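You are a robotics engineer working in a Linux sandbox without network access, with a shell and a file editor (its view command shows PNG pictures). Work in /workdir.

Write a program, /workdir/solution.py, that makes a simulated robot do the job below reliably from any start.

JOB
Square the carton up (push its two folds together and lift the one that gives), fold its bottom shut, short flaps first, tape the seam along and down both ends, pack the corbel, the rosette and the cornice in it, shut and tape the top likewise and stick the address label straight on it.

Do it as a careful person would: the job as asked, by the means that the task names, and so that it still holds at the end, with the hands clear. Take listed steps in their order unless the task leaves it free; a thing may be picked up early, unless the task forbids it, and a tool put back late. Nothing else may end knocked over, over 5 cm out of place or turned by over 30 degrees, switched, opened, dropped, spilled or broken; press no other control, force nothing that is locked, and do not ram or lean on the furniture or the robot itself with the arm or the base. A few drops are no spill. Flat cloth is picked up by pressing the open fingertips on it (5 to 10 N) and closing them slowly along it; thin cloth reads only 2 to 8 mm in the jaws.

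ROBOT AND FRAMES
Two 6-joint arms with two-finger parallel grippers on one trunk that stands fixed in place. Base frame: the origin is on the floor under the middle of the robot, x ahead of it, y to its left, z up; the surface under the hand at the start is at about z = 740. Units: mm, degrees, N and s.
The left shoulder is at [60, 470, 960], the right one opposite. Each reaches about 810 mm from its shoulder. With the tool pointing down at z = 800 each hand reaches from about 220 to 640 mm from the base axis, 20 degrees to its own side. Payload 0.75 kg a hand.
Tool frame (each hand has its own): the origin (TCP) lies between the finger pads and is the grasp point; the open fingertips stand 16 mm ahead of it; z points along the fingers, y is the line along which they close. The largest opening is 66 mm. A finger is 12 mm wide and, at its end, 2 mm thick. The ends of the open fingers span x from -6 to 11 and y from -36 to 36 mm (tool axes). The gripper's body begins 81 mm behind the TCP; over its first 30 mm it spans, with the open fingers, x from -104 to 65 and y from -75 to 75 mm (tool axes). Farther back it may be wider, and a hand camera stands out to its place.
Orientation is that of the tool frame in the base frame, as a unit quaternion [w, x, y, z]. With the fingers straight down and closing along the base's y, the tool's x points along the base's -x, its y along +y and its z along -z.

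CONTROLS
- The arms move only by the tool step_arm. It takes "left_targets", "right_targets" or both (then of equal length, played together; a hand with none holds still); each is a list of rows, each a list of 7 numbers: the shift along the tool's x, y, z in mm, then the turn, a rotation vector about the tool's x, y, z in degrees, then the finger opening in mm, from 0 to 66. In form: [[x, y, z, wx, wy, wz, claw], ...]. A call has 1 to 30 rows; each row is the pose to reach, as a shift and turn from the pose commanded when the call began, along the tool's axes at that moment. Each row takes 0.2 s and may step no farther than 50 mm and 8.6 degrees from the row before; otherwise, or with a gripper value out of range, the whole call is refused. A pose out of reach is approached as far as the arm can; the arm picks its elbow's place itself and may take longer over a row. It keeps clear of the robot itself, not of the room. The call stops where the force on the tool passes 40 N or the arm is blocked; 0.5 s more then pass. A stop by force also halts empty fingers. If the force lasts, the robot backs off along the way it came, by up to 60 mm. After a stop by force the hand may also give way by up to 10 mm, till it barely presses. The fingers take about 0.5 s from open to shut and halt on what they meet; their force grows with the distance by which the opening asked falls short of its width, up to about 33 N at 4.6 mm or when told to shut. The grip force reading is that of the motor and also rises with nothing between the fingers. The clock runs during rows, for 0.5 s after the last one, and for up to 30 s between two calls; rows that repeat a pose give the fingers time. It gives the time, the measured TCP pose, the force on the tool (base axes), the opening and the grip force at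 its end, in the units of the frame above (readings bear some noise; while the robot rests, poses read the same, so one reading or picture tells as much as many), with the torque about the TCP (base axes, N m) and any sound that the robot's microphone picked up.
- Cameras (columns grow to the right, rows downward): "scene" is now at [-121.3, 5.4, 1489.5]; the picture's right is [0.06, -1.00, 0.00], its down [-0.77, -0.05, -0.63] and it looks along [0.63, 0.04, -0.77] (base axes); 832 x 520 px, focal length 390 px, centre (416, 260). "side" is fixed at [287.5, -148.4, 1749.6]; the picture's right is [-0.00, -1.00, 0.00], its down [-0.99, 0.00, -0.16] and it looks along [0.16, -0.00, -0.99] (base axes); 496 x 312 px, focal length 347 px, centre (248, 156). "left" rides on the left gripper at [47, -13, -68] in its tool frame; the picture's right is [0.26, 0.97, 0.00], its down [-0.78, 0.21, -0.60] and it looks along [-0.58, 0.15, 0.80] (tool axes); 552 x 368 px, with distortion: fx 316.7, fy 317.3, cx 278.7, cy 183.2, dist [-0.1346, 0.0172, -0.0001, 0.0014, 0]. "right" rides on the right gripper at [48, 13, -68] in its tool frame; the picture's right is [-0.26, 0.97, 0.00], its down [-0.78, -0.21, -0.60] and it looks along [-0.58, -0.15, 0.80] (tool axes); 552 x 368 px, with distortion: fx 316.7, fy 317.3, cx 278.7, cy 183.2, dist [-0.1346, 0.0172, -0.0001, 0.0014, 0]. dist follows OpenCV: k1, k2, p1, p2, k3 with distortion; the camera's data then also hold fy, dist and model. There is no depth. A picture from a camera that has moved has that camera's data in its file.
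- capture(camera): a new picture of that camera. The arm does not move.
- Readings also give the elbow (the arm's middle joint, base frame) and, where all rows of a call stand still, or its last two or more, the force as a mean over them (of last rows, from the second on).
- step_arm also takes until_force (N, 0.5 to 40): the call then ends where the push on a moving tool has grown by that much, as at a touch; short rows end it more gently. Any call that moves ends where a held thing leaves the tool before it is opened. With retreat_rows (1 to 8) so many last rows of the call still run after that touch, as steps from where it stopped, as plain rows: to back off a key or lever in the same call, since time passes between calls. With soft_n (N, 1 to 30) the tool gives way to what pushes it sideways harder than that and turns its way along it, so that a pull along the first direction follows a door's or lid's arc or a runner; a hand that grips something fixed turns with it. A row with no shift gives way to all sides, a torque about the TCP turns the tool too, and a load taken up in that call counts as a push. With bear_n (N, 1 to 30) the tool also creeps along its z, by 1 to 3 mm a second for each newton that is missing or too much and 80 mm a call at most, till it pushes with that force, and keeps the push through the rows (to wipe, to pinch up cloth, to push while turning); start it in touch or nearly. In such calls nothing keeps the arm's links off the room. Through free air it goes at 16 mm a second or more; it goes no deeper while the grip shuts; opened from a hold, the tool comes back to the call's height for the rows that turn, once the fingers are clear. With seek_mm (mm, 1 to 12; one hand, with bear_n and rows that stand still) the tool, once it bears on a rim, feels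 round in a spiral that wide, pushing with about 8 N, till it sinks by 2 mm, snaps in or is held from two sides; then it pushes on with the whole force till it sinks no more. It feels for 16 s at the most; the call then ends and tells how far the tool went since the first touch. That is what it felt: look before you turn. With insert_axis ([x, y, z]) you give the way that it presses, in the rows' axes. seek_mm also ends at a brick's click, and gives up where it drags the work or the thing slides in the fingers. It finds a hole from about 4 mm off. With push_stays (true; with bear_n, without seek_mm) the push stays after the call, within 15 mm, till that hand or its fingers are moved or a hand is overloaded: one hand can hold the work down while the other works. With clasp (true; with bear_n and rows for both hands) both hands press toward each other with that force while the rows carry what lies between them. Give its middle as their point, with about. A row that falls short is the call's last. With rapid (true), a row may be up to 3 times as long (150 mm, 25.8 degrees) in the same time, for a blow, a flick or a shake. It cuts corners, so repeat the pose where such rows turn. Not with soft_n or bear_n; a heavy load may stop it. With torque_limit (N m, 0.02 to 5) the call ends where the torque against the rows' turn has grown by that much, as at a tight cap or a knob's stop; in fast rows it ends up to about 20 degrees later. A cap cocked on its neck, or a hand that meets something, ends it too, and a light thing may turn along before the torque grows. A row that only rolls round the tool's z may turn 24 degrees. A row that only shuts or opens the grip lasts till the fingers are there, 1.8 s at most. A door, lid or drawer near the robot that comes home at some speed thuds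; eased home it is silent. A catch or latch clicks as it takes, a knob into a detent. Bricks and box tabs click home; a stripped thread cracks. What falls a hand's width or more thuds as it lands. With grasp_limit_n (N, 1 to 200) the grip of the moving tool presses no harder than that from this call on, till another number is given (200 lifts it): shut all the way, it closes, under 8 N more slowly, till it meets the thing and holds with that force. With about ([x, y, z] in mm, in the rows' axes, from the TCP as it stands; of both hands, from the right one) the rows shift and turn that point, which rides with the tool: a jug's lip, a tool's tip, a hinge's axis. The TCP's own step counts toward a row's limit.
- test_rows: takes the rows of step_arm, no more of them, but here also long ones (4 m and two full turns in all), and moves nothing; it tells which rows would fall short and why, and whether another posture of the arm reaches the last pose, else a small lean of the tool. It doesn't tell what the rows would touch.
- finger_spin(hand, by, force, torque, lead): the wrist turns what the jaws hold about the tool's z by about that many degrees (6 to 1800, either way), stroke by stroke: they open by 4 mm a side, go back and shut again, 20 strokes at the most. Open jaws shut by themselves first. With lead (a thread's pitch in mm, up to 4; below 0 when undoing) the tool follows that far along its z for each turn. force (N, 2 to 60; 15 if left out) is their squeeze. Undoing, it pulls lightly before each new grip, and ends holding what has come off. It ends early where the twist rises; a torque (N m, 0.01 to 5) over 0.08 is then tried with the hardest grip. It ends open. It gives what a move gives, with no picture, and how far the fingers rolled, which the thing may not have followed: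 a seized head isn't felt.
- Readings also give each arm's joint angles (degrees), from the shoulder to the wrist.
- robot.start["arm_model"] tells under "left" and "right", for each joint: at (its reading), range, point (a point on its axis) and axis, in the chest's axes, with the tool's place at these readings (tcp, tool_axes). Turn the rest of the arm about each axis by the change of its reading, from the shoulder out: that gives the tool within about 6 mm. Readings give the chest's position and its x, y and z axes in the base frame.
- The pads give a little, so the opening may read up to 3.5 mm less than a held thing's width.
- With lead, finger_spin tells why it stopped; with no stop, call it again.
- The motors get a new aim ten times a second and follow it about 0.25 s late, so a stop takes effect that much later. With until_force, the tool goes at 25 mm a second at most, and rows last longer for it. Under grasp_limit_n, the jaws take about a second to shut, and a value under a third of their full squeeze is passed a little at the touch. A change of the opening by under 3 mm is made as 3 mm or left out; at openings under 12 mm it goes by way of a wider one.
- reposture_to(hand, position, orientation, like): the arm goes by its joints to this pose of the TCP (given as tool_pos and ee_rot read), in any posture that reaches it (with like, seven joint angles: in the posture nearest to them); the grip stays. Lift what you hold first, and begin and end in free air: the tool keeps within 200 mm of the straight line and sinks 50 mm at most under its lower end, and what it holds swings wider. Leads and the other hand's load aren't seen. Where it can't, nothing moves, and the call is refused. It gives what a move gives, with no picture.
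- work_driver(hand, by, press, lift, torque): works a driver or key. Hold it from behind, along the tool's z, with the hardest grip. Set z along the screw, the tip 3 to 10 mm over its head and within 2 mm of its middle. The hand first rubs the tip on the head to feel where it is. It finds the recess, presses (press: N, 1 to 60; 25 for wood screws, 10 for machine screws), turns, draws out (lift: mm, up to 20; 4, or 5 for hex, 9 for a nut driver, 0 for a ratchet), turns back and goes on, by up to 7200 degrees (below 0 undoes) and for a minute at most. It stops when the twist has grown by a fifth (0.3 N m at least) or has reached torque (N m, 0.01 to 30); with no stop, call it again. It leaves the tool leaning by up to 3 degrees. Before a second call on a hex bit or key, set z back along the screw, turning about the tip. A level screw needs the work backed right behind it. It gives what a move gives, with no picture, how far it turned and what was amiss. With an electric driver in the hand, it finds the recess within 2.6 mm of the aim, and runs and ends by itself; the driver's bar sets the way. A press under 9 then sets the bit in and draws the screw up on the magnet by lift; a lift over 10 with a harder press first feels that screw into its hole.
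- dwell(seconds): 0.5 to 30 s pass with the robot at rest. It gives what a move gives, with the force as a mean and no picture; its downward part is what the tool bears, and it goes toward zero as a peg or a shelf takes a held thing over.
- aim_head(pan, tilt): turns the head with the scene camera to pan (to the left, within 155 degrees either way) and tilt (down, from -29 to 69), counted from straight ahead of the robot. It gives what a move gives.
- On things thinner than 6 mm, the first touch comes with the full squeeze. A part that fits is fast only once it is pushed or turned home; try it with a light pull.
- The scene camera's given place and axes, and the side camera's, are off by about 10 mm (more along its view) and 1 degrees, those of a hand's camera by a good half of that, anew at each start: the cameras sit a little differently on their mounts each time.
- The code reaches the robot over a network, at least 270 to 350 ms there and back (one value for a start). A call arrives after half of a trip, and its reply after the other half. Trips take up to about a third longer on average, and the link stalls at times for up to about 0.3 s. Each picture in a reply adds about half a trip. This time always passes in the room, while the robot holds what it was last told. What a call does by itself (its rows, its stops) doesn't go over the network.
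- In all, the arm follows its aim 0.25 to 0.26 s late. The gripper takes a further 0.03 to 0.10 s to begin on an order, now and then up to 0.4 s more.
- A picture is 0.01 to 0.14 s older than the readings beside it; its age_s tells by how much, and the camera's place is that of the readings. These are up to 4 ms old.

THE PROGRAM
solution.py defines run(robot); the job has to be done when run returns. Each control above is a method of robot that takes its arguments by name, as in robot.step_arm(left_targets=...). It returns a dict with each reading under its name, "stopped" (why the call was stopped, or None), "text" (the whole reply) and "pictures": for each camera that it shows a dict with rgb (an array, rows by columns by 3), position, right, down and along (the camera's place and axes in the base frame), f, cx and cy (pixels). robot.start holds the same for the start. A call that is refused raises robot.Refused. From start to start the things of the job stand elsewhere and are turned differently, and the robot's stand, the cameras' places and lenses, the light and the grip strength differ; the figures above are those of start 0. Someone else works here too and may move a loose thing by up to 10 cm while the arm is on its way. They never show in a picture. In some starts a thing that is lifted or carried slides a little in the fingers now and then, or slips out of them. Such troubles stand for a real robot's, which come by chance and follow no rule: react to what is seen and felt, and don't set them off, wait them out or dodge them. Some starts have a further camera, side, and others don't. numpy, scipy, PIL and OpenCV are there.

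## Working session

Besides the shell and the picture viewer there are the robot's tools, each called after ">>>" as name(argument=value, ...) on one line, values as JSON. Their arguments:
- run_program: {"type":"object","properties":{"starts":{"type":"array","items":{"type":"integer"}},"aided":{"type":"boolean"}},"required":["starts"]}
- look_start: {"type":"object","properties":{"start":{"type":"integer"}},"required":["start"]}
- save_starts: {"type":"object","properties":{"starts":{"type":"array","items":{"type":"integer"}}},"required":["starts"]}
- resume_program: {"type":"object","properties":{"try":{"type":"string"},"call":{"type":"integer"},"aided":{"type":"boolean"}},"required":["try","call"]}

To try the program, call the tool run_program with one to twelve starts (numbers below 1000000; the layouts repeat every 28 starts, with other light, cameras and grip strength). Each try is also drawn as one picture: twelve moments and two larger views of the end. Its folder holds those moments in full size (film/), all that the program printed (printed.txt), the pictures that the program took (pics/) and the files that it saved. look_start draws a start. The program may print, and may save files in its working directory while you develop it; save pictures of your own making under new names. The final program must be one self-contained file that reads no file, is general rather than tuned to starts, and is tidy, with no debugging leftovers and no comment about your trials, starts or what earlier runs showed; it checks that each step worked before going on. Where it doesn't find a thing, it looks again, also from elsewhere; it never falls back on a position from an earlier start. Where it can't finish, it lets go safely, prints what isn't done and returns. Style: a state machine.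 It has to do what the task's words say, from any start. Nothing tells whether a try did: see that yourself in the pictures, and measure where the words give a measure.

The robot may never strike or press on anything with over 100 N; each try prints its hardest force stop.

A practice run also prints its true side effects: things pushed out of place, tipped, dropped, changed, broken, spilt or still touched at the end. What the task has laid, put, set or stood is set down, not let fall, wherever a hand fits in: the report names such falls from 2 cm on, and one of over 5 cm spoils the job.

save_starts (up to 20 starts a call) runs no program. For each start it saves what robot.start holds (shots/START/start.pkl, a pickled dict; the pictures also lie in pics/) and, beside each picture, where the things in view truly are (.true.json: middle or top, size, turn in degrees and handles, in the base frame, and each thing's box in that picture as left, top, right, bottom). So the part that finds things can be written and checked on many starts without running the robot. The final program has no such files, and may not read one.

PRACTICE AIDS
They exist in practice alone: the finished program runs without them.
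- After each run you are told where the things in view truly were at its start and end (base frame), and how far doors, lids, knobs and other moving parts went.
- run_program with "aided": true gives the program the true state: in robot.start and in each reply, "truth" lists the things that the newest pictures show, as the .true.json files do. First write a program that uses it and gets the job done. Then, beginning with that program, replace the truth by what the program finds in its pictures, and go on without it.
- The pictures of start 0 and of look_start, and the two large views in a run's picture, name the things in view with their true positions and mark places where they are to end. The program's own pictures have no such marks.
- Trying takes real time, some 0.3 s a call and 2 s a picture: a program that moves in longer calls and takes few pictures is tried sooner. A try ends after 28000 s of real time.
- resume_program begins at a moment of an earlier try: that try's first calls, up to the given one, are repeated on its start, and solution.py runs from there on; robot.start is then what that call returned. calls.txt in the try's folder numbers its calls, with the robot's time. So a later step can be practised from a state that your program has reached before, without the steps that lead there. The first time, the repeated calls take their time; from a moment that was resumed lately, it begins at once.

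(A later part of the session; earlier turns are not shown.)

```bash
cd /workdir; cat src/job2.py
```

```text
    # Folding an end shut

    def rim(self):
        """Coordinates on the carton, from the level of its upper hinges."""
        return Frame(self.eyes.places["carton"], 48)

    def box(self, upper):
        """The shape of the standing carton with its upper flaps at these angles."""
        return carton(upper, SHUT if self.upright else UPRIGHT)

    def see_carton(self, upper=None, doubt=(3, 2)):
        """Makes sure that the carton stands about where it was left, and with its flaps as they are meant to be."""
        eyes = self.eyes
        if upper:
            eyes.shapes["carton"] = self.box(upper)
        eyes.loosen("carton", lying(*doubt, 0.1))
        if not eyes.look("scene", "carton"):
            raise Trouble("the carton is not as it should be")

    def pinch_wall(self, side=-1):
        """Takes a long wall and its upright flap between the right fingers, unless they hold it already."""
        def pinch(z):
            return self.rim().tip(5, 76.5 * side, z, 90 + 90 * side)
        if self.right.grip:
            self.ways.transit("right", pinch(115), grip=66, within=4)
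            self.eyes.align("right", "carton")
            self.rig.go(right=pinch(85), speed=80, within=4)
            self.rig.go(right=pinch(-10), speed=80, grips={"right": 50}, within=3)
        elif self.rim().local(tip_of(self.right.at))[2] > -6:
            self.right.push = np.zeros(3)
            self.rig.fingers("right", 20)
            self.rig.go(right=raised(self.right.at, -10 - self.rim().local(tip_of(self.right.at))[2]), speed=60, within=3)
        if self.right.grip and self.rig.fingers("right", 0) > 9:
            raise Trouble("the fingers do not pinch the wall")

    def astray(self, goal):
        """Whether the carton stands too far from a place to be worked on there."""
        place = self.eyes.places["carton"]
        return gap(place, goal)[0] > 22 or abs(wrap(heading_of(place) - heading_of(goal), 180)) > 9

    def hold_at(self, goal, side=-1):
        """Has the right hand hold the carton by a wall, standing at goal."""
        self.pinch_wall(side)
        if self.astray(goal):
            self.swing_carton(goal, 0)
            self.see_carton()

    def swing_carton(self, goal, by):
        """Lifts the carton a little by the wall that the right hand pinches, turns it and sets it down at goal."""
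        rig, start = self.rig, Frame(self.eyes.places["carton"]).T
        hold, by = inv(start) @ self.right.want, by + wrap(heading_of(goal) - heading_of(start), 180)
        path = [placed(*(start[:3, 3] + u * (goal - start)[:3, 3] * (1, 1, 0)), heading_of(start) + u * by) @ hold
                for u in np.linspace(0, 1, math.ceil(abs(by) / 7) + 2)]
        self.right.push = np.zeros(3)
        rig.go(right=[raised(T, 13) for T in path], speed=120, within=3)
        rig.touch("right", raised(path[-1], 2), (0, 0, -1.5))
        self.eyes.expect("carton", goal, lying(5, 3))

    def spread(self, side):
        """Bends a long flap outward with the left hand, so that the short flaps pass it."""
        def finger(n, z):
            return self.rim().tip(-55, side * n, z, 0, 20)
        self.ways.transit("left", finger(30, 105), grip=0, within=4)
        self.rig.go(finger(35, 55), within=4)
        self.left.push = self.rim().vector(0, 4 * side, 0)
        self.rig.move(finger(96, 50), speed=50, hold=1)
        self.left.push = np.zeros(3)
        self.rig.move([finger(50, 55), finger(40, 105)], speed=80)

    def crease(self, n, squaring):
        """Folds the near short flap in with the left hand and nips it against its wall, so that it stays shut."""
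        rig, left, right = self.rig, self.left, self.right

        def straddle(inward, z):
            return self.rim().tip(inward - 105, n, z, 0, 15, 90)

        def folding(angle, radius, off):
            inward, z = swing(angle, radius, off)
            return straddle(inward - 34, z - 13)
        if self.flaps_bent:
            self.spread(-np.sign(self.rim().local(tip_of(right.at))[1]))
        self.flaps_bent = True
        self.ways.transit("left", folding(0, 70, 45), grip=66, within=4)
        rig.go(folding(0, 50, 28))
        for angles in ((15, 30, 45), (60, 75, 90)):
            c, s = cs(angles[-1])
            left.push, right.push = 2.5 * self.rim().vector(c, 0, -s), self.rim().vector(-squaring, 0, 0)
            rig.move([folding(angle, 46, 3) for angle in angles], right.want, speed=60)
            if gap(left.at, left.want)[0] > 20:
                raise Trouble("the short flap jams")
        left.push, right.push = -2 * EZ, np.zeros(3)
        rig.move(straddle(9, -35), right.want, speed=50)
        rig.fingers("left", 16)
        self.flaps_bent = False
        return [straddle(9, -35), straddle(9, 15), straddle(-45, 70), straddle(-85, 110)]

    def let_go(self, hand, way, opening=66):
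        self.rig.arms[hand].push = np.zeros(3)
        self.rig.fingers(hand, opening)
        self.rig.move(**{hand: way}, speed=100)

    def crease_first(self):
        self.hold_at(self.stand(), 1)
        self.let_go("left", self.crease(-25, 2))
        self.swing_carton(self.stand(), -180)
        self.see_carton((0, 90, 0, 0))
        return "crease_second"

    def crease_second(self):
        self.let_go("left", self.crease(15, 1))
        self.swing_carton(self.bench(), 0)
        self.see_carton((90, 90, 0, 0))
        return "fold_long"

    def fold_far_flap(self, s=-60.0):
        """Folds the farther long flap down with the left hand, and holds it."""
        rig, left = self.rig, self.left

        def folding(angle, radius, off):
            inward, z = swing(angle, radius, off)
            return self.rim().tip(s, 75 - inward, z, 0, 32, 0, -15)
        self.ways.transit("left", folding(0, 95, 55), grip=0, within=4)
        self.eyes.align("left", "carton")
        rig.go(folding(0, 60, 30))
        force, self.flaps_bent = 5.0, True
        for angles in ((0, 15), (30,), (45,), (60,), (75, 90)):
            way = -self.rim().vector(0, *cs(angles[-1]))
            for again in range(4):
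                left.push = force * way
                rig.move([folding(angle, 61 - angle / 11, 5) for angle in angles[-1 if again else 0:]], speed=60, hold=min(again, 1))
                lag = way @ (tip_of(left.want) - tip_of(left.at))
                force = np.clip(force + 0.15 * lag, 4, 12)
                if lag < 12:
                    break
            else:
                raise Trouble("the long flap jams")
        left.push, self.folded, self.flaps_bent = -10 * EZ, max(self.folded, 1), False
        rig.move(left.want, hold=2)

    def fold_near_flap(self, rim):
        """Folds the nearer long flap down with the right hand; the left one then takes both flaps over."""
        rig, left, right = self.rig, self.left, self.right

        def folding(angle, radius, off):
            inward, z = swing(angle, radius, off)
            return rim.tip(60, inward - 50, z, -90, 0, -90)
        rig.move(right=folding(0, 52, 12), speed=80)
        for angles in ((15, 30), (45, 60), (75, 90)):
            c, s = cs(angles[-1])
            right.push = 2.8 * rim.vector(0, c, -s)
            rig.move(right=[folding(angle, 50, 3) for angle in angles], speed=60)
            if gap(right.at, right.want)[0] > 25:
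                raise Trouble("the second long flap jams")
        right.push, self.folded = -8 * EZ, 2
        rig.move(right=right.want, hold=2)
        left.push = np.zeros(3)
        rig.move(self.rim().tip(-60, 15, 18, 0, 32), speed=60)
        rig.go(self.rim().tip(-60, 0, 15, 0, 32), grips={"left": 56})
        rig.press("left", self.rim().tip(-60, 0, 5, 0, 32), 10)
        right.push = np.zeros(3)
        rig.go(right=lifted(right, shifted(right.want, rim.vector(30, 0, 0)), 60), within=9)
        self.rest("right")
        self.see_carton(SHUT, (5, 3))

    def fold_long_flaps(self, s):
        """Folds both long flaps; the right hand, which pinches the nearer wall, holds the carton for the first."""
        self.fold_far_flap(s)
        rim = self.rim()
        rim.T = shifted(rim.T, rim.vector(0, rim.local(tip_of(self.right.at))[1] + 76.5, 0))
        self.let_go("right", raised(self.right.want, 30), 13)
        self.rig.move(right=rim.tip(50, -76, 50, -90, 0, -90), speed=100, grips={"right": 50}, hold=2)
        self.fold_near_flap(rim)
        return "tape"

    def fold_long(self):
        self.hold_at(self.bench())
        return self.fold_long_flaps(-60)

    def refold(self):
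        """Presses down again the long flaps that have sprung up."""
        if self.astray(self.bench()):
            self.slide_carton(self.bench())
            self.rig.go(*[lifted(arm, arm.want, 110) for arm in (self.left, self.right)], within=9)
            self.rest("right")
        self.fold_far_flap()
        self.ways.transit("right", self.rim().tip(60, -62, 100, -90, 0, -90), grip=50, within=4)
        self.fold_near_flap(self.rim())
        return "tape"

    # Taping

    def gun_arc(self, home):
        """The tool's poses as it tips the lying gun up about its roller: first pivoting in the fingers, then with them.

        Where the arm is at its limits, the gun is taken askew or drawn nearer meanwhile.
        """
        def poses(askew, draw):
            place = home @ placed(*GUN_GRASP[:3, 3], askew) @ pose(-GUN_GRASP[:3, 3])
            for angle in (0, 8, 16, 25, 34, GUN_DROOP, 52, 61, 70):
                held = min(angle, GUN_DROOP)
                x, y, z = [(GUN_HEEL + turn(EY, a) @ (GUN_GRASP[:3, 3] - GUN_HEEL))[k] for k, a in enumerate((held, held, angle))]
                yield place @ pose(vec(x, y, z) + vec(-draw, 0, 0.15) * (angle - held), turn(EY, angle - held) @ aim(180))
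        for askew, draw in sorted(itertools.product(range(-18, 19, 2), (0, 1, 2, 3)), key=lambda way: abs(way[0]) + 3 * way[1]):
            path = list(poses(askew, draw))
            if self.right.follow(path + [raised(path[-1], 40)], self.right.joints(raised(path[0], 110)))[0] > 4:
                return path
        raise Trouble("the tape gun is out of reach")

    def take_gun(self):
        """Picks the gun up by its handle, so that it hangs from the fingers at the angle for taping."""
        rig, right, eyes = self.rig, self.right, self.eyes
        if not any(self.sight("right", "gun", lambda place: raised(self.gun_arc(Frame(place).T)[0], 110)) for _ in range(3)):
            raise Trouble("the tape gun does not stay put")
        if self.gun_shelved and gap(self.gun_home, eyes.places["gun"])[0] > 25:
            self.gun_home = Frame(eyes.places["gun"]).T
        path = self.gun_arc(Frame(eyes.places["gun"]).T)
        rig.go(right=raised(path[0], 35), speed=100, grips={"right": 56})
        rig.go(right=path[0], speed=80, within=3)
        if not 17 < rig.fingers("right", 0, grasp_limit_n=16) < 30:
            raise Trouble("the grip missed the tape gun")
        eyes.forget("gun")
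        self.gun_shelved, right.load = False, 1.5
        rig.move(right=path[1:6], speed=80, hold=1)
        rig.fingers("right", 0, grasp_limit_n=200)
        self.carried, self.gun_hold = "gun", GUN_HOLD
        right.load, right.cargo = 3.0, apply(inv(GUN_HOLD), np.vstack([s.corners for s in GUN.solids]))
        rig.move(right=path[6:] + [raised(path[-1], 40)], speed=100)

    def hold_gun(self, place):
        self.gun_hold = inv(place) @ self.right.at
        self.right.point = inv(self.gun_hold)[:3, 3]

    def see_gun(self, doubt, sure, *sources):
        """Whether the gun shows in the right hand; it is then known better how it sits there.

        The roller's place is taken as known along the direction sure.
        """
        eyes, right = self.eyes, self.right
        place, sure = right.at @ inv(self.gun_hold), np.r_[sure, 0, 0, 0]
        spread = lever(place[:3, 3] - right.at[:3, 3]) @ along(right.at[:3, :3]) @ np.diag(doubt * vec(1, 0.7, 1, 1.2, 1.4, 1.2))
        P = spread @ spread.T
        eyes.expect("gun", place, P - np.outer(P @ sure, P @ sure) / (sure @ P @ sure + 2))
        seen = [name for source in sources for name in eyes.look(source, "carton", "gun")]
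        self.hold_gun(eyes.places.pop("gun"))
        return "gun" in seen

    def tape(self):
        """Rolls the tape up the far end, along the seam and down the near end, and tears it off."""
        rig, left, right, lag = self.rig, self.left, self.right, np.zeros(3)

        def gun(s, z, pitch):
            """The roller at a point over the seam; the gun is canted so that pressing keeps it against the hand."""
            c, k = cs(pitch)
            axes = np.c_[(k, 0, -c), (c, 0, k), (0, -1, 0)] @ turn(EY, np.interp(pitch, (-30, 20, 60), (0, 2, 4)))
            return self.rim().T @ pose(vec(s, 0, 3 + z) - lag, axes) @ self.gun_hold

        def roller():
            return apply(inv(self.rim().T) @ right.at, right.point) - 3 * EZ

        def roll(push, *stations, **options):
            right.push = self.rim().vector(*push)
            rig.move(right=[gun(*station) for station in stations], **options)

        def hover(*stations, **options):
            """Comes to rest clear of the carton, which shows how the arm sags under the gun."""
            right.push = np.zeros(3)
            rig.go(right=[gun(*station) for station in stations], **options)
            right.bound()

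        def correct(shift):
            self.hold_gun(shifted(right.at @ inv(self.gun_hold), self.rim().vector(*shift)))

        def feel(push, station):
            """Bears on a face, which tells by how much the gun gives in the fingers."""
            way = vec(1, 0, -0.5) if push[0] < 0 else unit(push)
            for _ in range(3):
                roll(push, station, speed=40, hold=2)
                given = (roller() - vec(station[0], 0, station[1])) @ push / (way @ push)
                correct(-way * np.clip(given, -20, 20))
                if given * (way @ unit(push)) < 4:
                    break
            lag[1] = np.clip(lag[1] + 0.5 * roller()[1], -15, 15)

        def steer(sure, trust):
            """Looks where the roller is on the face that it touches; trust is what counts of that along s, n and z."""
            before = roller()
            self.see_gun(2.5, self.rim().vector(*sure), "scene")
            correct((before - roller()) * (1 - vec(*trust)))

        def lay(push, start, *stations):
            """Rolls along a face, and once more and harder if that is not heard to pay tape out."""
            for more in (1.0, 1.35):
                rig.sounds = []
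                feel(more * vec(*push), start)
                roll(more * vec(*push), start, *stations, speed=40)
                if right.opening < EMPTY:
                    raise Trouble("the tape gun slipped out")
                if "rip" in rig.sounds:
                    break

        def on_top(s, z=11):
            return s, z, np.interp(s, (-88, -48, -5, 35, 88), (18, 12, 6, -6, 0))

        def lay_seam(start, end):
            """Rolls along the seam in stretches; before each, a roller that has strayed is lifted back onto the seam."""
            for _ in range(math.ceil((start - end) / 45) + 2):
                lay((0, 0, -5.5), on_top(start), on_top(max(start - 55, end)))
                steer(EZ, (0.75, 0.85, 0))
                start, aside = roller()[:2]
                if abs(aside) > 7:
                    roll((0, 0, 0), on_top(start + 6, 19), speed=60, hold=1)
                    start += 6
                if start < end + 18:
                    return start
            raise Trouble("the roller does not roll along")

        def to_edge(push, stations, beyond):
            """Rolls on till the face ends."""
            for station in stations:
                roll(push, station, speed=40, hold=1)
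                if beyond(*roller()):
                    return station
            raise Trouble("the roller does not come over the edge")
        self.take_gun()
        self.ways.transit("right", gun(150, 22, -28), within=3)
        if not self.see_gun(4, np.zeros(3), "scene", "left"):
            raise Trouble("the tape gun is not in the hand")
        hover((140, -38, -30), within=2)
        feel((-3.5, 0, 0), (121, -41, -30))
        steer(EX, (0, 1, 0.6))
        lay((-5.5, 0, 0), (121, -41, -30), (121, -6, -30))
        height = to_edge((-5.5, 0, 0), [(121, z, -32) for z in range(7, 48, 7)], lambda s, n, z: s < 106)[1]
        roll((0, 0, 0), (95, height, -28), speed=180)
        hover(on_top(99, 23), speed=100, within=5)
        feel((0, 0, -3.5), on_top(99))
        steer(EZ, (0.8, 1, 0))
        reached = lay_seam(97, 38)
        left.push = np.zeros(3)
        rig.move(self.rim().tip(-60, 0, 28, 0, 32), speed=60)
        rig.go([self.rim().tip(-60, 50, 30, 0, 32), self.rim().tip(-55, 52, 30, -50, 55)], grips={"left": 0})
        rig.press("left", self.rim().tip(-55, 52, 13, -50, 55), 13)
        lay_seam(reached, -92)
        to_edge((0, 0, -5.5), [(s, 11, 20) for s in range(-100, -160, -8)], lambda s, n, z: s < -111 or z < 2)
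        lag[:] = 0
        hover((-132, 4, 25), (-138, 0, 55), (-138, -18, 62), speed=70, within=4)
        steer(EX, (0, 1, 0.4))
        roll((0, 0, 0), (-131, -18, 62), speed=70)
        feel((3.5, 0, 0), (-121, -18, 62))
        lay((5.5, 0, 0), (-121, -18, 62), (-121, -54, 62))
        if roller()[2] > -45:
            roll((5.5, 0, 0), (-121, -64, 62), speed=40, hold=1)
        roll((0, 0, 0), (-135, -55, 55), (-170, 10, 20), (-140, 90, 0), speed=60)
        left.push, right.point = np.zeros(3), np.zeros(3)
        rig.move([raised(left.want, 15), shifted(left.want, self.rim().vector(-30, 90, 70))], speed=100)
        self.rest("left")
        self.put_gun_back()
        return "check_tape"

    def put_gun_back(self):
        rig, right = self.rig, self.right
        self.eyes.relax("right")
        path = self.gun_arc(self.gun_home)[::-1]
        self.ways.transit("right", raised(path[0], 40), within=4)
        rig.move(right=path[:4], speed=100)
        right.load = 1.5
        rig.move(right=path[4:], speed=60, hold=1, grasp_limit_n=16)
        self.unload(right)
        rig.fingers("right", 56, grasp_limit_n=200)
        rig.go(right=raised(right.want, 110), grips={"right": 66}, within=9)
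        self.eyes.expect("gun", self.gun_home, lying(8, 6))
        if not self.eyes.look("right", "gun"):
            self.find("gun")
        self.gun_shelved = gap(self.gun_home, self.eyes.places["gun"])[0] < 25

    def tape_tint(self, spots):
        """For each four spots (s, z) of the seam's line: how much more orange than the card beside it the last picture shows them."""
        view, rim = self.eyes.view, self.rim()
        points = np.array([[rim.point(s, n, z) for n in (-10, -5, 0, 5, 10, -52, -46, -40, 40, 46, 52)] for s, z in spots])
        tints = view.camera.sample(points, view.log) @ np.float32([1, 0, -1])
        tints[view.camera.sample(points, view.free) < 0.5] = np.nan
        return (tints[:, :5].mean(1) - np.fmin(tints[:, 5:8].mean(1), tints[:, 8:].mean(1))).reshape(-1, 4).mean(1)

    def check_tape(self):
        """Looks at the seam and at both ends."""
        self.rest()
        self.see_carton(SHUT, (8, 4))
        gaps = self.tape_tint([(s, 4) for s in range(-94, 96, 4)]) < 0.2
        for hand, end in (("right", 1), ("left", -1)):
            self.ways.transit(hand, lifted(self.rig.arms[hand], self.rim().tip(205 * end, 0, 0, 90 + 90 * end), 45), within=9)
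            self.eyes.align(hand, "carton")
            gaps = np.r_[gaps, self.tape_tint([(108 * end, z) for z in (-9, -13, -17, -21, -31, -33, -35, -37)]) < 0.08]
            self.rest(hand)
        if gaps.any():
            if self.failures["check_tape"] < 2:
                raise Trouble("the tape does not run all the way")
            self.doubts.append(f"the tape on the {'top' if self.upright else 'bottom'} does not look complete")
        self.failures["check_tape"] = 0
        return "take_label" if self.upright else "turn_over"

    # Turning the carton over

    @staticmethod
    def clasp(middle, heading, lean, roll=0.0, half=108.0):
        """The poses of both hands with their fingertips on the carton's ends."""
        ends, half = Frame(placed(*middle, heading)), half + 5 * cs(lean)[0]
        return ends.tip(-half, 0, 0, 0, lean, roll), ends.tip(half, 0, 0, 180, lean, -roll)

    def carry(self, force, *stations, **options):
        """Takes both hands through clasping poses while they press toward each other."""
        way = vec(*cs(stations[-1][1]), 0)
        self.left.push, self.right.push = force * way, -force * way
        self.rig.move(*zip(*[self.clasp(*station) for station in stations]), **options)

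    def stands(self):
        return self.rim().point(0, 0, -51), self.rim().heading

    def slide_carton(self, place):
        """Clasps the carton by its ends and slides it to a place."""
        arms = self.left, self.right
        lean = next((lean for lean in (35, 24, 13) if all(
            margin(arm.joints(T)) > 2 and stretch(arm, T) < 596 for arm, T in zip(arms, self.clasp(*self.stands(), lean, 0, 140)))), 35)
        for arm, T in zip(arms, self.clasp(*self.stands(), lean, 0, 175)):
            self.ways.transit(arm.hand, lifted(arm, T, 90), grip=66, within=4)
            self.eyes.align(arm.hand, "carton")
        (start, heading), goal, turned = self.stands(), place[:3, 3] - 3 * EZ, heading_of(place)
        self.rig.go(*[[lifted(arm, wide, 60), close] for arm, wide, close in
                      zip(arms, self.clasp(start, heading, lean, 0, 140), self.clasp(start, heading, lean, 0, 125))])
        self.carry(5, (start, heading, lean), speed=30)
        for part in np.split(np.linspace(0, 1, 13)[1:], 3):
            self.carry(5, *[(start + (goal - start) * u, heading + (turned - heading) * u, lean + (35 - lean) * u) for u in part],
                       speed=60)
        self.carry(0, (goal, turned, 35, 0, 125))
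        self.eyes.expect("carton", place, lying(14, 4))
        self.see_carton()

    def turn_over(self):
        """Brings the carton square to the robot and turns it over between the hands; one on its side, by a quarter."""
        rig, clasp, carry, spot = self.rig, self.clasp, self.carry, (max(395, self.ways.edge + 85), self.lane())
        self.slide_carton(placed(*spot, MIDDLE[self.turned], -90))
        (start, heading), by = self.stands(), 90 if self.turned else 180
        turned = (self.turned + by) % 360
        rig.go(*zip(*[clasp(start + 30 * EZ, heading, lean, roll, 140)
                      for lean, roll in [(50, 0)] + [(70, -roll) for roll in range(0, by + 1, 45)]]))
        rig.go(*clasp(start, heading, 70, -by, 123))
        carry(10, (start, heading, 70, -by), speed=30)
        top, low = vec(*spot, 925), vec(*spot, MIDDLE[turned] + 2)
        carry(10, (start + 30 * EZ, heading, 70, -by), (top, -90, 90, -by), speed=80)
        carry(10, *[(top, -90, 90, roll) for roll in range(10 - by, 1, 10)], speed=110)
        carry(10, (top, -90, 70), (low + 15 * EZ, -90, 70), speed=80)
        carry(10, (low, -90, 70), speed=30)
        carry(0, (low + 5 * EZ, -90, 70, 0, 126), speed=60)
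        rig.go(*clasp(vec(*spot, TABLE + 203), -90, 60, 0, 160), within=9)
        self.eyes.expect("carton", placed(*spot, MIDDLE[turned], -90), lying(10, 4), carton(SHUT, UPRIGHT, 0, turned))
        self.eyes.glance("scene")
        if not self.eyes.spot("carton", 0.63):
            self.rest()
            return self.which_way_up()
        return self.turned_to(turned)

    def which_way_up(self):
        """Looks how far the carton has been turned over."""
        last = self.eyes.places["carton"]
        self.eyes.glance("scene")
        k = self.eyes.recognise("carton", [(placed(*last[:2, 3], height, heading_of(last)), carton(SHUT, UPRIGHT, 0, turned))
                                           for turned, height in MIDDLE.items()])
        if k is None:
            raise Trouble("cannot make out the carton")
        return self.turned_to(list(MIDDLE)[k])

    def turned_to(self, turned):
        self.turned = turned
        if not self.upright:
            return "turn_over"
        self.folded = 0
        return "to_bench"
```

```bash
cd /workdir; cat src/eyes.py; cat src/shapes.py
```

```text
# How each thing's colour differs from the table's: mean and spread of brightness, red over green, green over blue.
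TINTS = {"carton": [((0.35, 0.22, 0.38), (0.5, 0.12, 0.17))], "corbel": [((0.85, -0.05, 0.0), (0.3, 0.13, 0.16))],
         "rosette": [((0.6, 0.24, 0.04), (0.35, 0.09, 0.13))], "cornice": [((0.3, 0.2, 0.72), (0.55, 0.13, 0.2))],
         "gun": [((-0.35, 1.0, 0.23), (0.6, 0.25, 0.2)), ((-0.05, 0.46, 0.95), (0.6, 0.15, 0.25))],
         "label": [((0.85, 0.03, 0.08), (0.35, 0.15, 0.16))]}
# Each thing's shape, the headings at which its plan is tried, and the turns that the plan does not tell apart.
SOUGHT = {"carton": (FLAT, range(-45, 50, 5), (0,)), "gun": (GUN, range(0, 360, 10), (0,)),
          "cornice": (CORNICE, range(0, 180, 12), (0, 180)), "rosette": (ROSETTE, range(0, 90, 15), (0,)),
          "corbel": (CORBEL, range(0, 180, 12), (0, 180)), "label": (LABEL, range(-135, -40, 10), (0,))}


def lever(d):
    """Turns a twist about one point into the same motion about a point that lies d from it."""
    A = np.eye(6)
    A[:3, 3:] = np.radians(np.cross(np.eye(3), d)).T
    return A


def along(R):
    return np.kron(np.eye(2), R)


def lying(shift, angle, height=0.7):
    """The covariance of a thing that lies level."""
    return np.diag(vec(shift, shift, height, 0.3, 0.3, angle) ** 2)


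class Chart:
    """A level of the work area as a view shows it from above, in colours that count from the table's."""

    STEP = 4.0

    def __init__(self, view, z, blockers):
        self.xs, self.ys = np.arange(-40.0, 800.0, self.STEP), np.arange(-720.0, 300.0, self.STEP)
        self.points = np.stack([*np.meshgrid(self.xs, self.ys, indexing="ij"), np.full((len(self.xs), len(self.ys)), z)], -1)
        camera, eye = view.camera, view.camera.T[:3, 3]
        rays = self.points.reshape(-1, 3) - eye
        clear = (nearest(blockers, eye, rays) > 1) & (rays @ camera.T[:3, 2] > 0.5 * np.linalg.norm(rays, axis=1))
        self.seen = (camera.sample(self.points, view.free) > 0.5) & clear.reshape(self.points.shape[:2])
        tints = camera.sample(self.points, view.log) @ np.float32([[1 / 3, 1, 0], [1 / 3, -1, 1], [1 / 3, 0, -1]])
        x, y = self.points[..., 0], self.points[..., 1]
        table = tints[self.seen & (x > 300) & (x < 660) & (y > -250)]
        table = table if len(table) > 50 else tints.reshape(-1, 3)
        usual = np.median(table[table[:, 2] <= np.percentile(table[:, 2], 40)], axis=0)
        for _ in range(4):
            usual = np.average(table, 0, np.exp(-0.5 * (((table - usual) / (0.4, 0.08, 0.1)) ** 2).sum(1)) + 1e-12)
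        self.tints = tints - usual

    def likeness(self, name):
        return np.max([np.exp(-0.3 * (((self.tints - m) / s) ** 2).sum(-1)) for m, s in TINTS[name]], axis=0)

    def near_edge(self):
        """Where the table begins: a step in brightness all along it, or else under the robot's deck."""
        seen = self.seen[6:] & self.seen[:-6] & (self.ys > -600)
        step = self.tints[6:, :, 0] - self.tints[:-6, :, 0]
        rise = [np.percentile(s[k], 35) if k.sum() > 40 and x < 420 else 0.0 for x, s, k in zip(self.xs[3:], step, seen)]
        return self.xs[3 + np.argmax(np.convolve(rise, np.ones(5), "same"))] if max(rise) > 0.35 else 190.0

    def places(self, name, plans, count, farthest=800.0):
        """Where, and under which of its headings, a plan covers the thing's colour best, with none of it around."""
        like, headings, scores = np.float32((self.likeness(name) - 0.3) * self.seen), list(plans), []
        for patches in plans.values():
            half = int(np.abs(np.vstack(patches)[:, :2]).max() / self.STEP) + 7
            plan = np.zeros((2 * half + 1,) * 2, np.uint8)
            for corners in patches:
                cv2.fillConvexPoly(plan, cv2.convexHull(np.int32(np.rint(corners[:, 1::-1] / self.STEP)) + half), 1)
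            ring = cv2.dilate(plan, np.ones((11, 11), np.uint8)) - cv2.dilate(plan, np.ones((3, 3), np.uint8))
            inside, around_it = [cv2.filter2D(image, -1, np.float32(k / k.sum()), borderType=cv2.BORDER_CONSTANT)
                                 for image, k in ((like, plan), (np.maximum(like, 0), ring))]
            scores.append(inside - 0.8 * around_it)
        best, turned = np.max(scores, axis=0), np.argmax(scores, axis=0)
        best[self.xs > farthest] = -1
        for _ in range(count):
            i, j = np.unravel_index(np.argmax(best), best.shape)
            if best[i, j] > 0.03:
                yield self.xs[i], self.ys[j], headings[turned[i, j]], float(best[i, j])
            best[max(i - 10, 0):i + 11, max(j - 10, 0):j + 11] = -1


class Eyes:
    """One Kalman filter for where the things are and for how far the cameras and hands are off."""

    ERRORS = ("scene", "left", "right", "left joints", "right joints", "glance")
    SLOTS = ERRORS + ("carton", "corbel", "rosette", "cornice", "gun", "label")
    # The ways in which an arm's joints are commonly off together, in degrees.
    OFFSETS = np.array([[-0.65, -0.26, 0.24, 2.2, -0.48, 0], [0.13, -0.13, 0.26, -0.21, -0.95, 0], [0, 0.14, -0.34, 0, -0.11, 0],
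                        [0, 0, 0, 0, 0, 1.8]])

    def __init__(self, rig):
        self.rig, self.places, self.shapes, self.mounts, self.view = rig, {}, {}, {}, None
        self.slot = {name: slice(6 * i, 6 * i + 6) for i, name in enumerate(self.SLOTS)}
        self.errors = {name: np.zeros(6) for name in self.ERRORS}
        self.P = np.eye(6 * len(self.SLOTS))
        self.reset("scene", np.diag(vec(9, 9, 14, 1.0, 1.0, 1.0) ** 2))
        for hand in SIDE:
            self.reset(hand, np.diag(vec(2.4, 2.2, 1.2, 0.6, 0.6, 0.6) ** 2))
            self.reset(hand + " joints", 1.3 * self.OFFSETS.T @ self.OFFSETS + 0.01 * np.eye(6))

    def reset(self, name, covariance):
        k = self.slot[name]
        self.P[k], self.P[:, k] = 0, 0
        self.P[k, k] = covariance

    def expect(self, name, T, covariance, shape=None):
        self.places[name], self.shapes[name] = T, shape or self.shapes[name]
        self.reset(name, covariance)

    def loosen(self, name, covariance):
        self.P[self.slot[name], self.slot[name]] += covariance

    def forget(self, name):
        self.places.pop(name, None)

    def relax(self, hand):
        """Drops the part of a hand's correction that holds only near its last look."""
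        self.rig.arms[hand].correct(self.errors[hand + " joints"], self.errors[hand])

    def calibrate(self, hand, camera):
        """Finds where a hand's camera sits from how it sees the open fingers."""
        arm = self.rig.arms[hand]
        camera.T = inv(arm.reading) @ camera.T
        eye = pose(camera.T[:3, 3])
        fingers = Shape([s.moved(inv(eye)) for s in finger_solids(arm.opening)], DARK, 0.0)
        fit = Fit(View(camera), fingers, eye, np.diag(vec(5, 4, 6, 0.4, 0.4, 0.4) ** 2))
        self.mounts[hand] = shifted(eye @ inv(fit.T) @ camera.T, vec(1.7, -0.8 * SIDE[hand], -4.4))
        return fit.quality > 0.7

    def glance(self, source):
        """Takes a picture and masks the robot in it."""
        camera, arms = self.rig.look(source), self.rig.arms
        hiding = [s for hand, arm in arms.items() if hand != source for s in arm_solids(arm)]
        self.source, self.errors["glance"] = source, np.zeros(6)
        self.reset("glance", np.diag((vec(1.4, 1.4, 1.3, 0.35, 0.35, 0.35) * (1.0 if source in arms else 0.4)) ** 2))
        if source in arms:
            self.relax(source)
            camera.T = arms[source].at @ self.mounts[source]
            hiding += [s.moved(arms[source].at) for s in finger_solids(arms[source].opening, 1.5, 85.0)]
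        self.mounted = camera.T
        self.place_camera(camera)
        self.view = View(camera, hiding)

    def place_camera(self, camera):
        error = self.errors[self.source] + self.errors["glance"]
        if self.source in SIDE:
            arm = self.rig.arms[self.source]
            arm.correct(self.errors[self.source + " joints"], error)
            camera.T = arm.at @ self.mounts[self.source]
        else:
            camera.T = self.mounted @ nudged(np.eye(4), error)

    def sensitivity(self, name):
        """How the twist by which a thing appears off depends on each error."""
        H, p = np.zeros((6, len(self.P))), self.places[name][:3, 3]
        if self.source in SIDE:
            arm = self.rig.arms[self.source]
            A, per_degree = lever(p - arm.at[:3, 3]), np.repeat((math.radians(1000), 1.0), 3)[:, None]
            H[:, self.slot[self.source + " joints"]] = -A @ (per_degree * jacobian(arm.hand, arm.q))
        else:
            A = lever(p - self.view.camera.T[:3, 3]) @ along(self.view.camera.T[:3, :3])
        H[:, self.slot[name]], H[:, self.slot[self.source]], H[:, self.slot["glance"]] = np.eye(6), -A, -A
        return H

    def blockers(self, but=None):
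        others = {name: T for name, T in self.places.items() if name != but}
        fixed = [ROBOT_DECK] + [FEEDER.moved(T) for name, T in others.items() if name == "label" and T[2, 3] < TABLE + 87]
        return fixed + [s for name, T in others.items() for s in self.shapes[name].at(T)]

    def fit(self, name, draws=3000):
        H = self.sensitivity(name)
        spread = H @ self.P @ H.T + np.diag(vec(1, 1, 1, 0.3, 0.3, 0.5) ** 2)
        return Fit(self.view, self.shapes[name], self.places[name], spread, self.blockers(name), draws)

    def take(self, name, fit):
        H, noise = self.sensitivity(name), np.diag(vec(0.8, 0.8, 0.8, 0.4, 0.4, 0.5) ** 2)
        gain = self.P @ H.T @ np.linalg.inv(np.eye(6) + fit.known @ (H @ self.P @ H.T + noise))
        change = gain @ (fit.known + np.linalg.inv(fit.spread)) @ fit.twist
        self.P -= gain @ fit.known @ H @ self.P
        self.P = (self.P + self.P.T) / 2
        for key in self.errors:
            self.errors[key] = self.errors[key] + change[self.slot[key]]
        for key in self.places:
            self.places[key] = nudged(self.places[key], change[self.slot[key]])
        self.place_camera(self.view.camera)

    def spot(self, name, quality=0.48, widely=True):
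        """Whether the last picture shows a thing about where it is expected; its place is then refined."""
        fit, sure = self.fit(name), self.P.copy()
        if widely and fit.quality < 0.7 and fit.count > 5:
            self.loosen(name, lying(9, 4, 1.5))
            wide = self.fit(name, 5000)
            if wide.quality > max(fit.quality + 0.05, quality) and wide.count > fit.count:
                fit = wide
            else:
                self.P = sure
        found = fit.quality > quality and fit.count > 14
        if found:
            self.take(name, fit)
        return found

    def look(self, source, *names):
        self.glance(source)
        return [name for name in names if name in self.places and self.spot(name)]

    def align(self, hand, name):
        """Corrects a hand's place by a thing whose own place is known, if its camera shows enough of it."""
        self.glance(hand)
        return self.spot(name, 0.5, False)

    def search(self, name, foot, farthest=800.0):
        """Looks for a thing all over the last picture, with its origin at the height foot."""
        shape, headings, turns = SOUGHT[name]
        self.forget(name)
        top = foot + 0.75 * max(s.corners[:, 2].max() for s in shape.solids)
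        blockers, fits = self.blockers(), []
        plans = {heading: [s.corners for s in shape.at(placed(0, 0, 0, heading))] for heading in headings}
        for x, y, heading, score in Chart(self.view, top, blockers).places(name, plans, 5, farthest):
            for extra in turns:
                fit = Fit(self.view, shape, placed(x, y, foot, heading + extra), lying(7, 7, 8), blockers, 1000)
                fits.append((fit.score + score, fit))
            if max(f.quality for _, f in fits) > 0.7:
                break
        if fits:
            fit = max(fits, key=lambda f: f[0])[1]
            eye, p = self.view.camera.T[:3, 3], fit.T[:3, 3]
            p = eye + (p - eye) * (foot - eye[2]) / (p[2] - eye[2])
            self.expect(name, placed(*p, heading_of(fit.T)), lying(8, 5), shape)
            if self.spot(name, 0.7 if name == "label" else 0.62):
                return True
        self.forget(name)
        return False

    def recognise(self, name, options):
        """Looks all over the last picture for a thing in each of these poses and shapes; returns the one that fits best."""
        eye, blockers, fits = self.view.camera.T[:3, 3], self.blockers(name), []
        for k, (T, shape) in enumerate(options):
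            middle, guesses = T[:3, 3], [T]
            turned = {angle: nudged(T, vec(0, 0, 0, 0, 0, angle)) for angle in range(-80, 91, 10)}
            chart, top = Chart(self.view, middle[2], blockers), max(s.corners[:, 2].max() for s in shape.at(T))
            for lowest in {TABLE - 9, top - 12 if any(s.corners[:, 2].min() > top - 12 for s in shape.at(T)) else TABLE - 9}:
                plans = {angle: [eye - middle + (s.corners - eye) * (middle - eye)[2] / (s.corners - eye)[:, 2:]
                                 for s in shape.at(P) if s.corners[:, 2].min() > lowest] for angle, P in turned.items()}
                guesses += [pose(vec(x, y, middle[2]), turned[angle][:3, :3]) for x, y, angle, _ in chart.places(name, plans, 1)]
            for guess in guesses:
                fit = Fit(self.view, shape, guess, lying(13, 6), blockers)
                fits.append((Fit(self.view, shape, fit.T, lying(5, 3, 3), blockers, 1000), k))
        fit, k = max(fits, key=lambda f: f[0].score)
        if fit.quality < 0.5 or fit.count < 50:
            return None
        T = options[k][0]
        angle = rotvec(fit.T[:3, :3] @ T[:3, :3].T)[2]
        self.expect(name, nudged(T, vec(*(fit.T - T)[:2, 3], 0, 0, 0, angle)), lying(6, 3), options[k][1])
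        self.spot(name)
        return k


WARM, PALE, PINK, DARK = (1.0, 0.0, -0.8), (0.5, 0.3, 0.2), (1.2, -0.6, -0.3), (-0.33, -0.34, -0.33)


def finger_solids(opening, grow=0.0, length=70.0):
    def ring(side, d):
        x0, x1 = -1.75 - 0.354 * d - grow, 7.78 + 0.203 * d + grow
        inner, outer = opening / 2 - 1.09 + 0.096 * d - grow, opening / 2 + 0.4 + 0.43 * d + grow
        return [(x, side * y, 16.0 - d) for x, y in ((x0, inner), (x1, inner), (x1, outer), (x0, outer))]
    return [Solid(ring(side, -grow), ring(side, length)) for side in (-1, 1)]


def extruded(profile, y):
    return Solid(*[[(x, side, z) for x, z in profile] for side in y])


CORBEL = Shape([block((-42.5, -34), (-24, 24), (0, 50)),
                extruded([(-34, 0), (-5, 0), (-5, 37), (-17, 46.5), (-26, 46), (-34, 42)], (-21, 21)),
                extruded([(-5, 0), (10, 0), (10, 28), (-5, 37)], (-21, 21)),
                extruded([(10, 0), (42.5, 0), (42.5, 19), (30, 24), (10, 28)], (-21, 21))], PALE, doubt=0.6)
CORNICE = Shape([block((-55, 55), (-22, 22), (0, 18.5)), block((-54.5, 54.5), (5, 22), (18.5, 34))]
                + [block((x - 6.5, x + 6.5), (-14.5, 5), (18.5, 29)) for x in range(-42, 43, 21)], WARM)
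ROSETTE = Shape([block((-26, 26), (-26, 26), (0, 21))], PINK)
FLAT = Shape([block((-48, 48), (-30, 181.5), (0, 3)), block((-124, 124), (-27, 177), (0, 3)),
              block((-120, 120), (-177, -33), (0, 3)), block((-44, 44), (30, 181.5), (6, 9)),
              block((-120, 120), (33, 178), (6, 9)), block((-48, 48), (-180.5, 30), (7.5, 10.5)),
              block((-124, 124), (-177, 28), (7.5, 10.5))], WARM, 0.3)
LABEL = Shape([block((-38, 38), (-57, 57), (-0.3, 0))], PALE, 0.0)
FEEDER = block((-62, 62), (-36, 88), (-75, -2))
HANDLE = [(24, -16), (38, -16), (42, -12), (42, 12), (38, 16), (24, 16), (20, 12), (20, -12)]
GUN = Shape([drum(-104.5, 58, 54, (-24, 24), 24), Solid(*[[(x, y, z) for y, z in HANDLE] for x in (-296, -164)]),
             drum(0, 0, 12, (-24, 24), 10)], (1.0, -0.4, -0.6), 0.4, 0.3)
ITEMS = {"corbel": CORBEL, "rosette": ROSETTE, "cornice": CORNICE}
ROBOT_DECK = block((-130, 190), (-700, 700), (790, DECK - 1))
UPRIGHT, SHUT = (0, 0, 0, 0), (90, 90, 90, 90)


def carton(upper, lower, skew=0.0, roll=0.0):
    """The opened carton about its middle, rolled about its length. For each end, the angles of its flaps at -s, +s, +n and -n."""
    solids = []
    for k, (heading, out, wide, high) in enumerate(((180, 105, 75, 44), (0, 105, 75, 44), (90, 75, 105, 48), (-90, 75, 105, 48))):
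        wall = pose(out * vec(*cs(heading), 0), turn(EZ, heading))
        solids.append(block((-1.5, 1.5), (-wide - 1.5, wide + 1.5), (-high, high)).moved(wall))
        for end, angle in ((1, upper[k]), (-1, lower[k])):
            flap = block((-1.5, 1.5), (3 - wide, wide - 3), (0, 76 * end))
            solids.append(flap.moved(wall @ pose(end * high * EZ, turn(EY, -end * angle))))
    shear = np.eye(4)
    shear[:2, 1] = cs(skew)[::-1]
    return Shape([s.moved(pose(np.zeros(3), turn(EX, roll)) @ shear) for s in solids], WARM, 0.5, 0.3)


def arm_solids(arm, grow=7.0):
    joints = forward(arm.hand, arm.q)[1]
    boxes = (((-22, 22), (-75, 75), (-135, -81)), ((-105, 0), (-25, 25), (-149, -98)),
             ((0, 65), (-28, 28), (-100, -59)), ((-35, 35), (-38, 38), (-233, -135)))
    hand = [block(*[(a - grow, b + grow) for a, b in box]) for box in boxes] + finger_solids(arm.opening, 0.6 * grow, 95.0)
    return [rod(joints[0] - 130 * EZ, joints[0], 63 + grow), rod(joints[0], joints[2], 68 + grow),
            rod(joints[2], joints[3], 48 + grow)] + [s.moved(arm.at) for s in hand]
```

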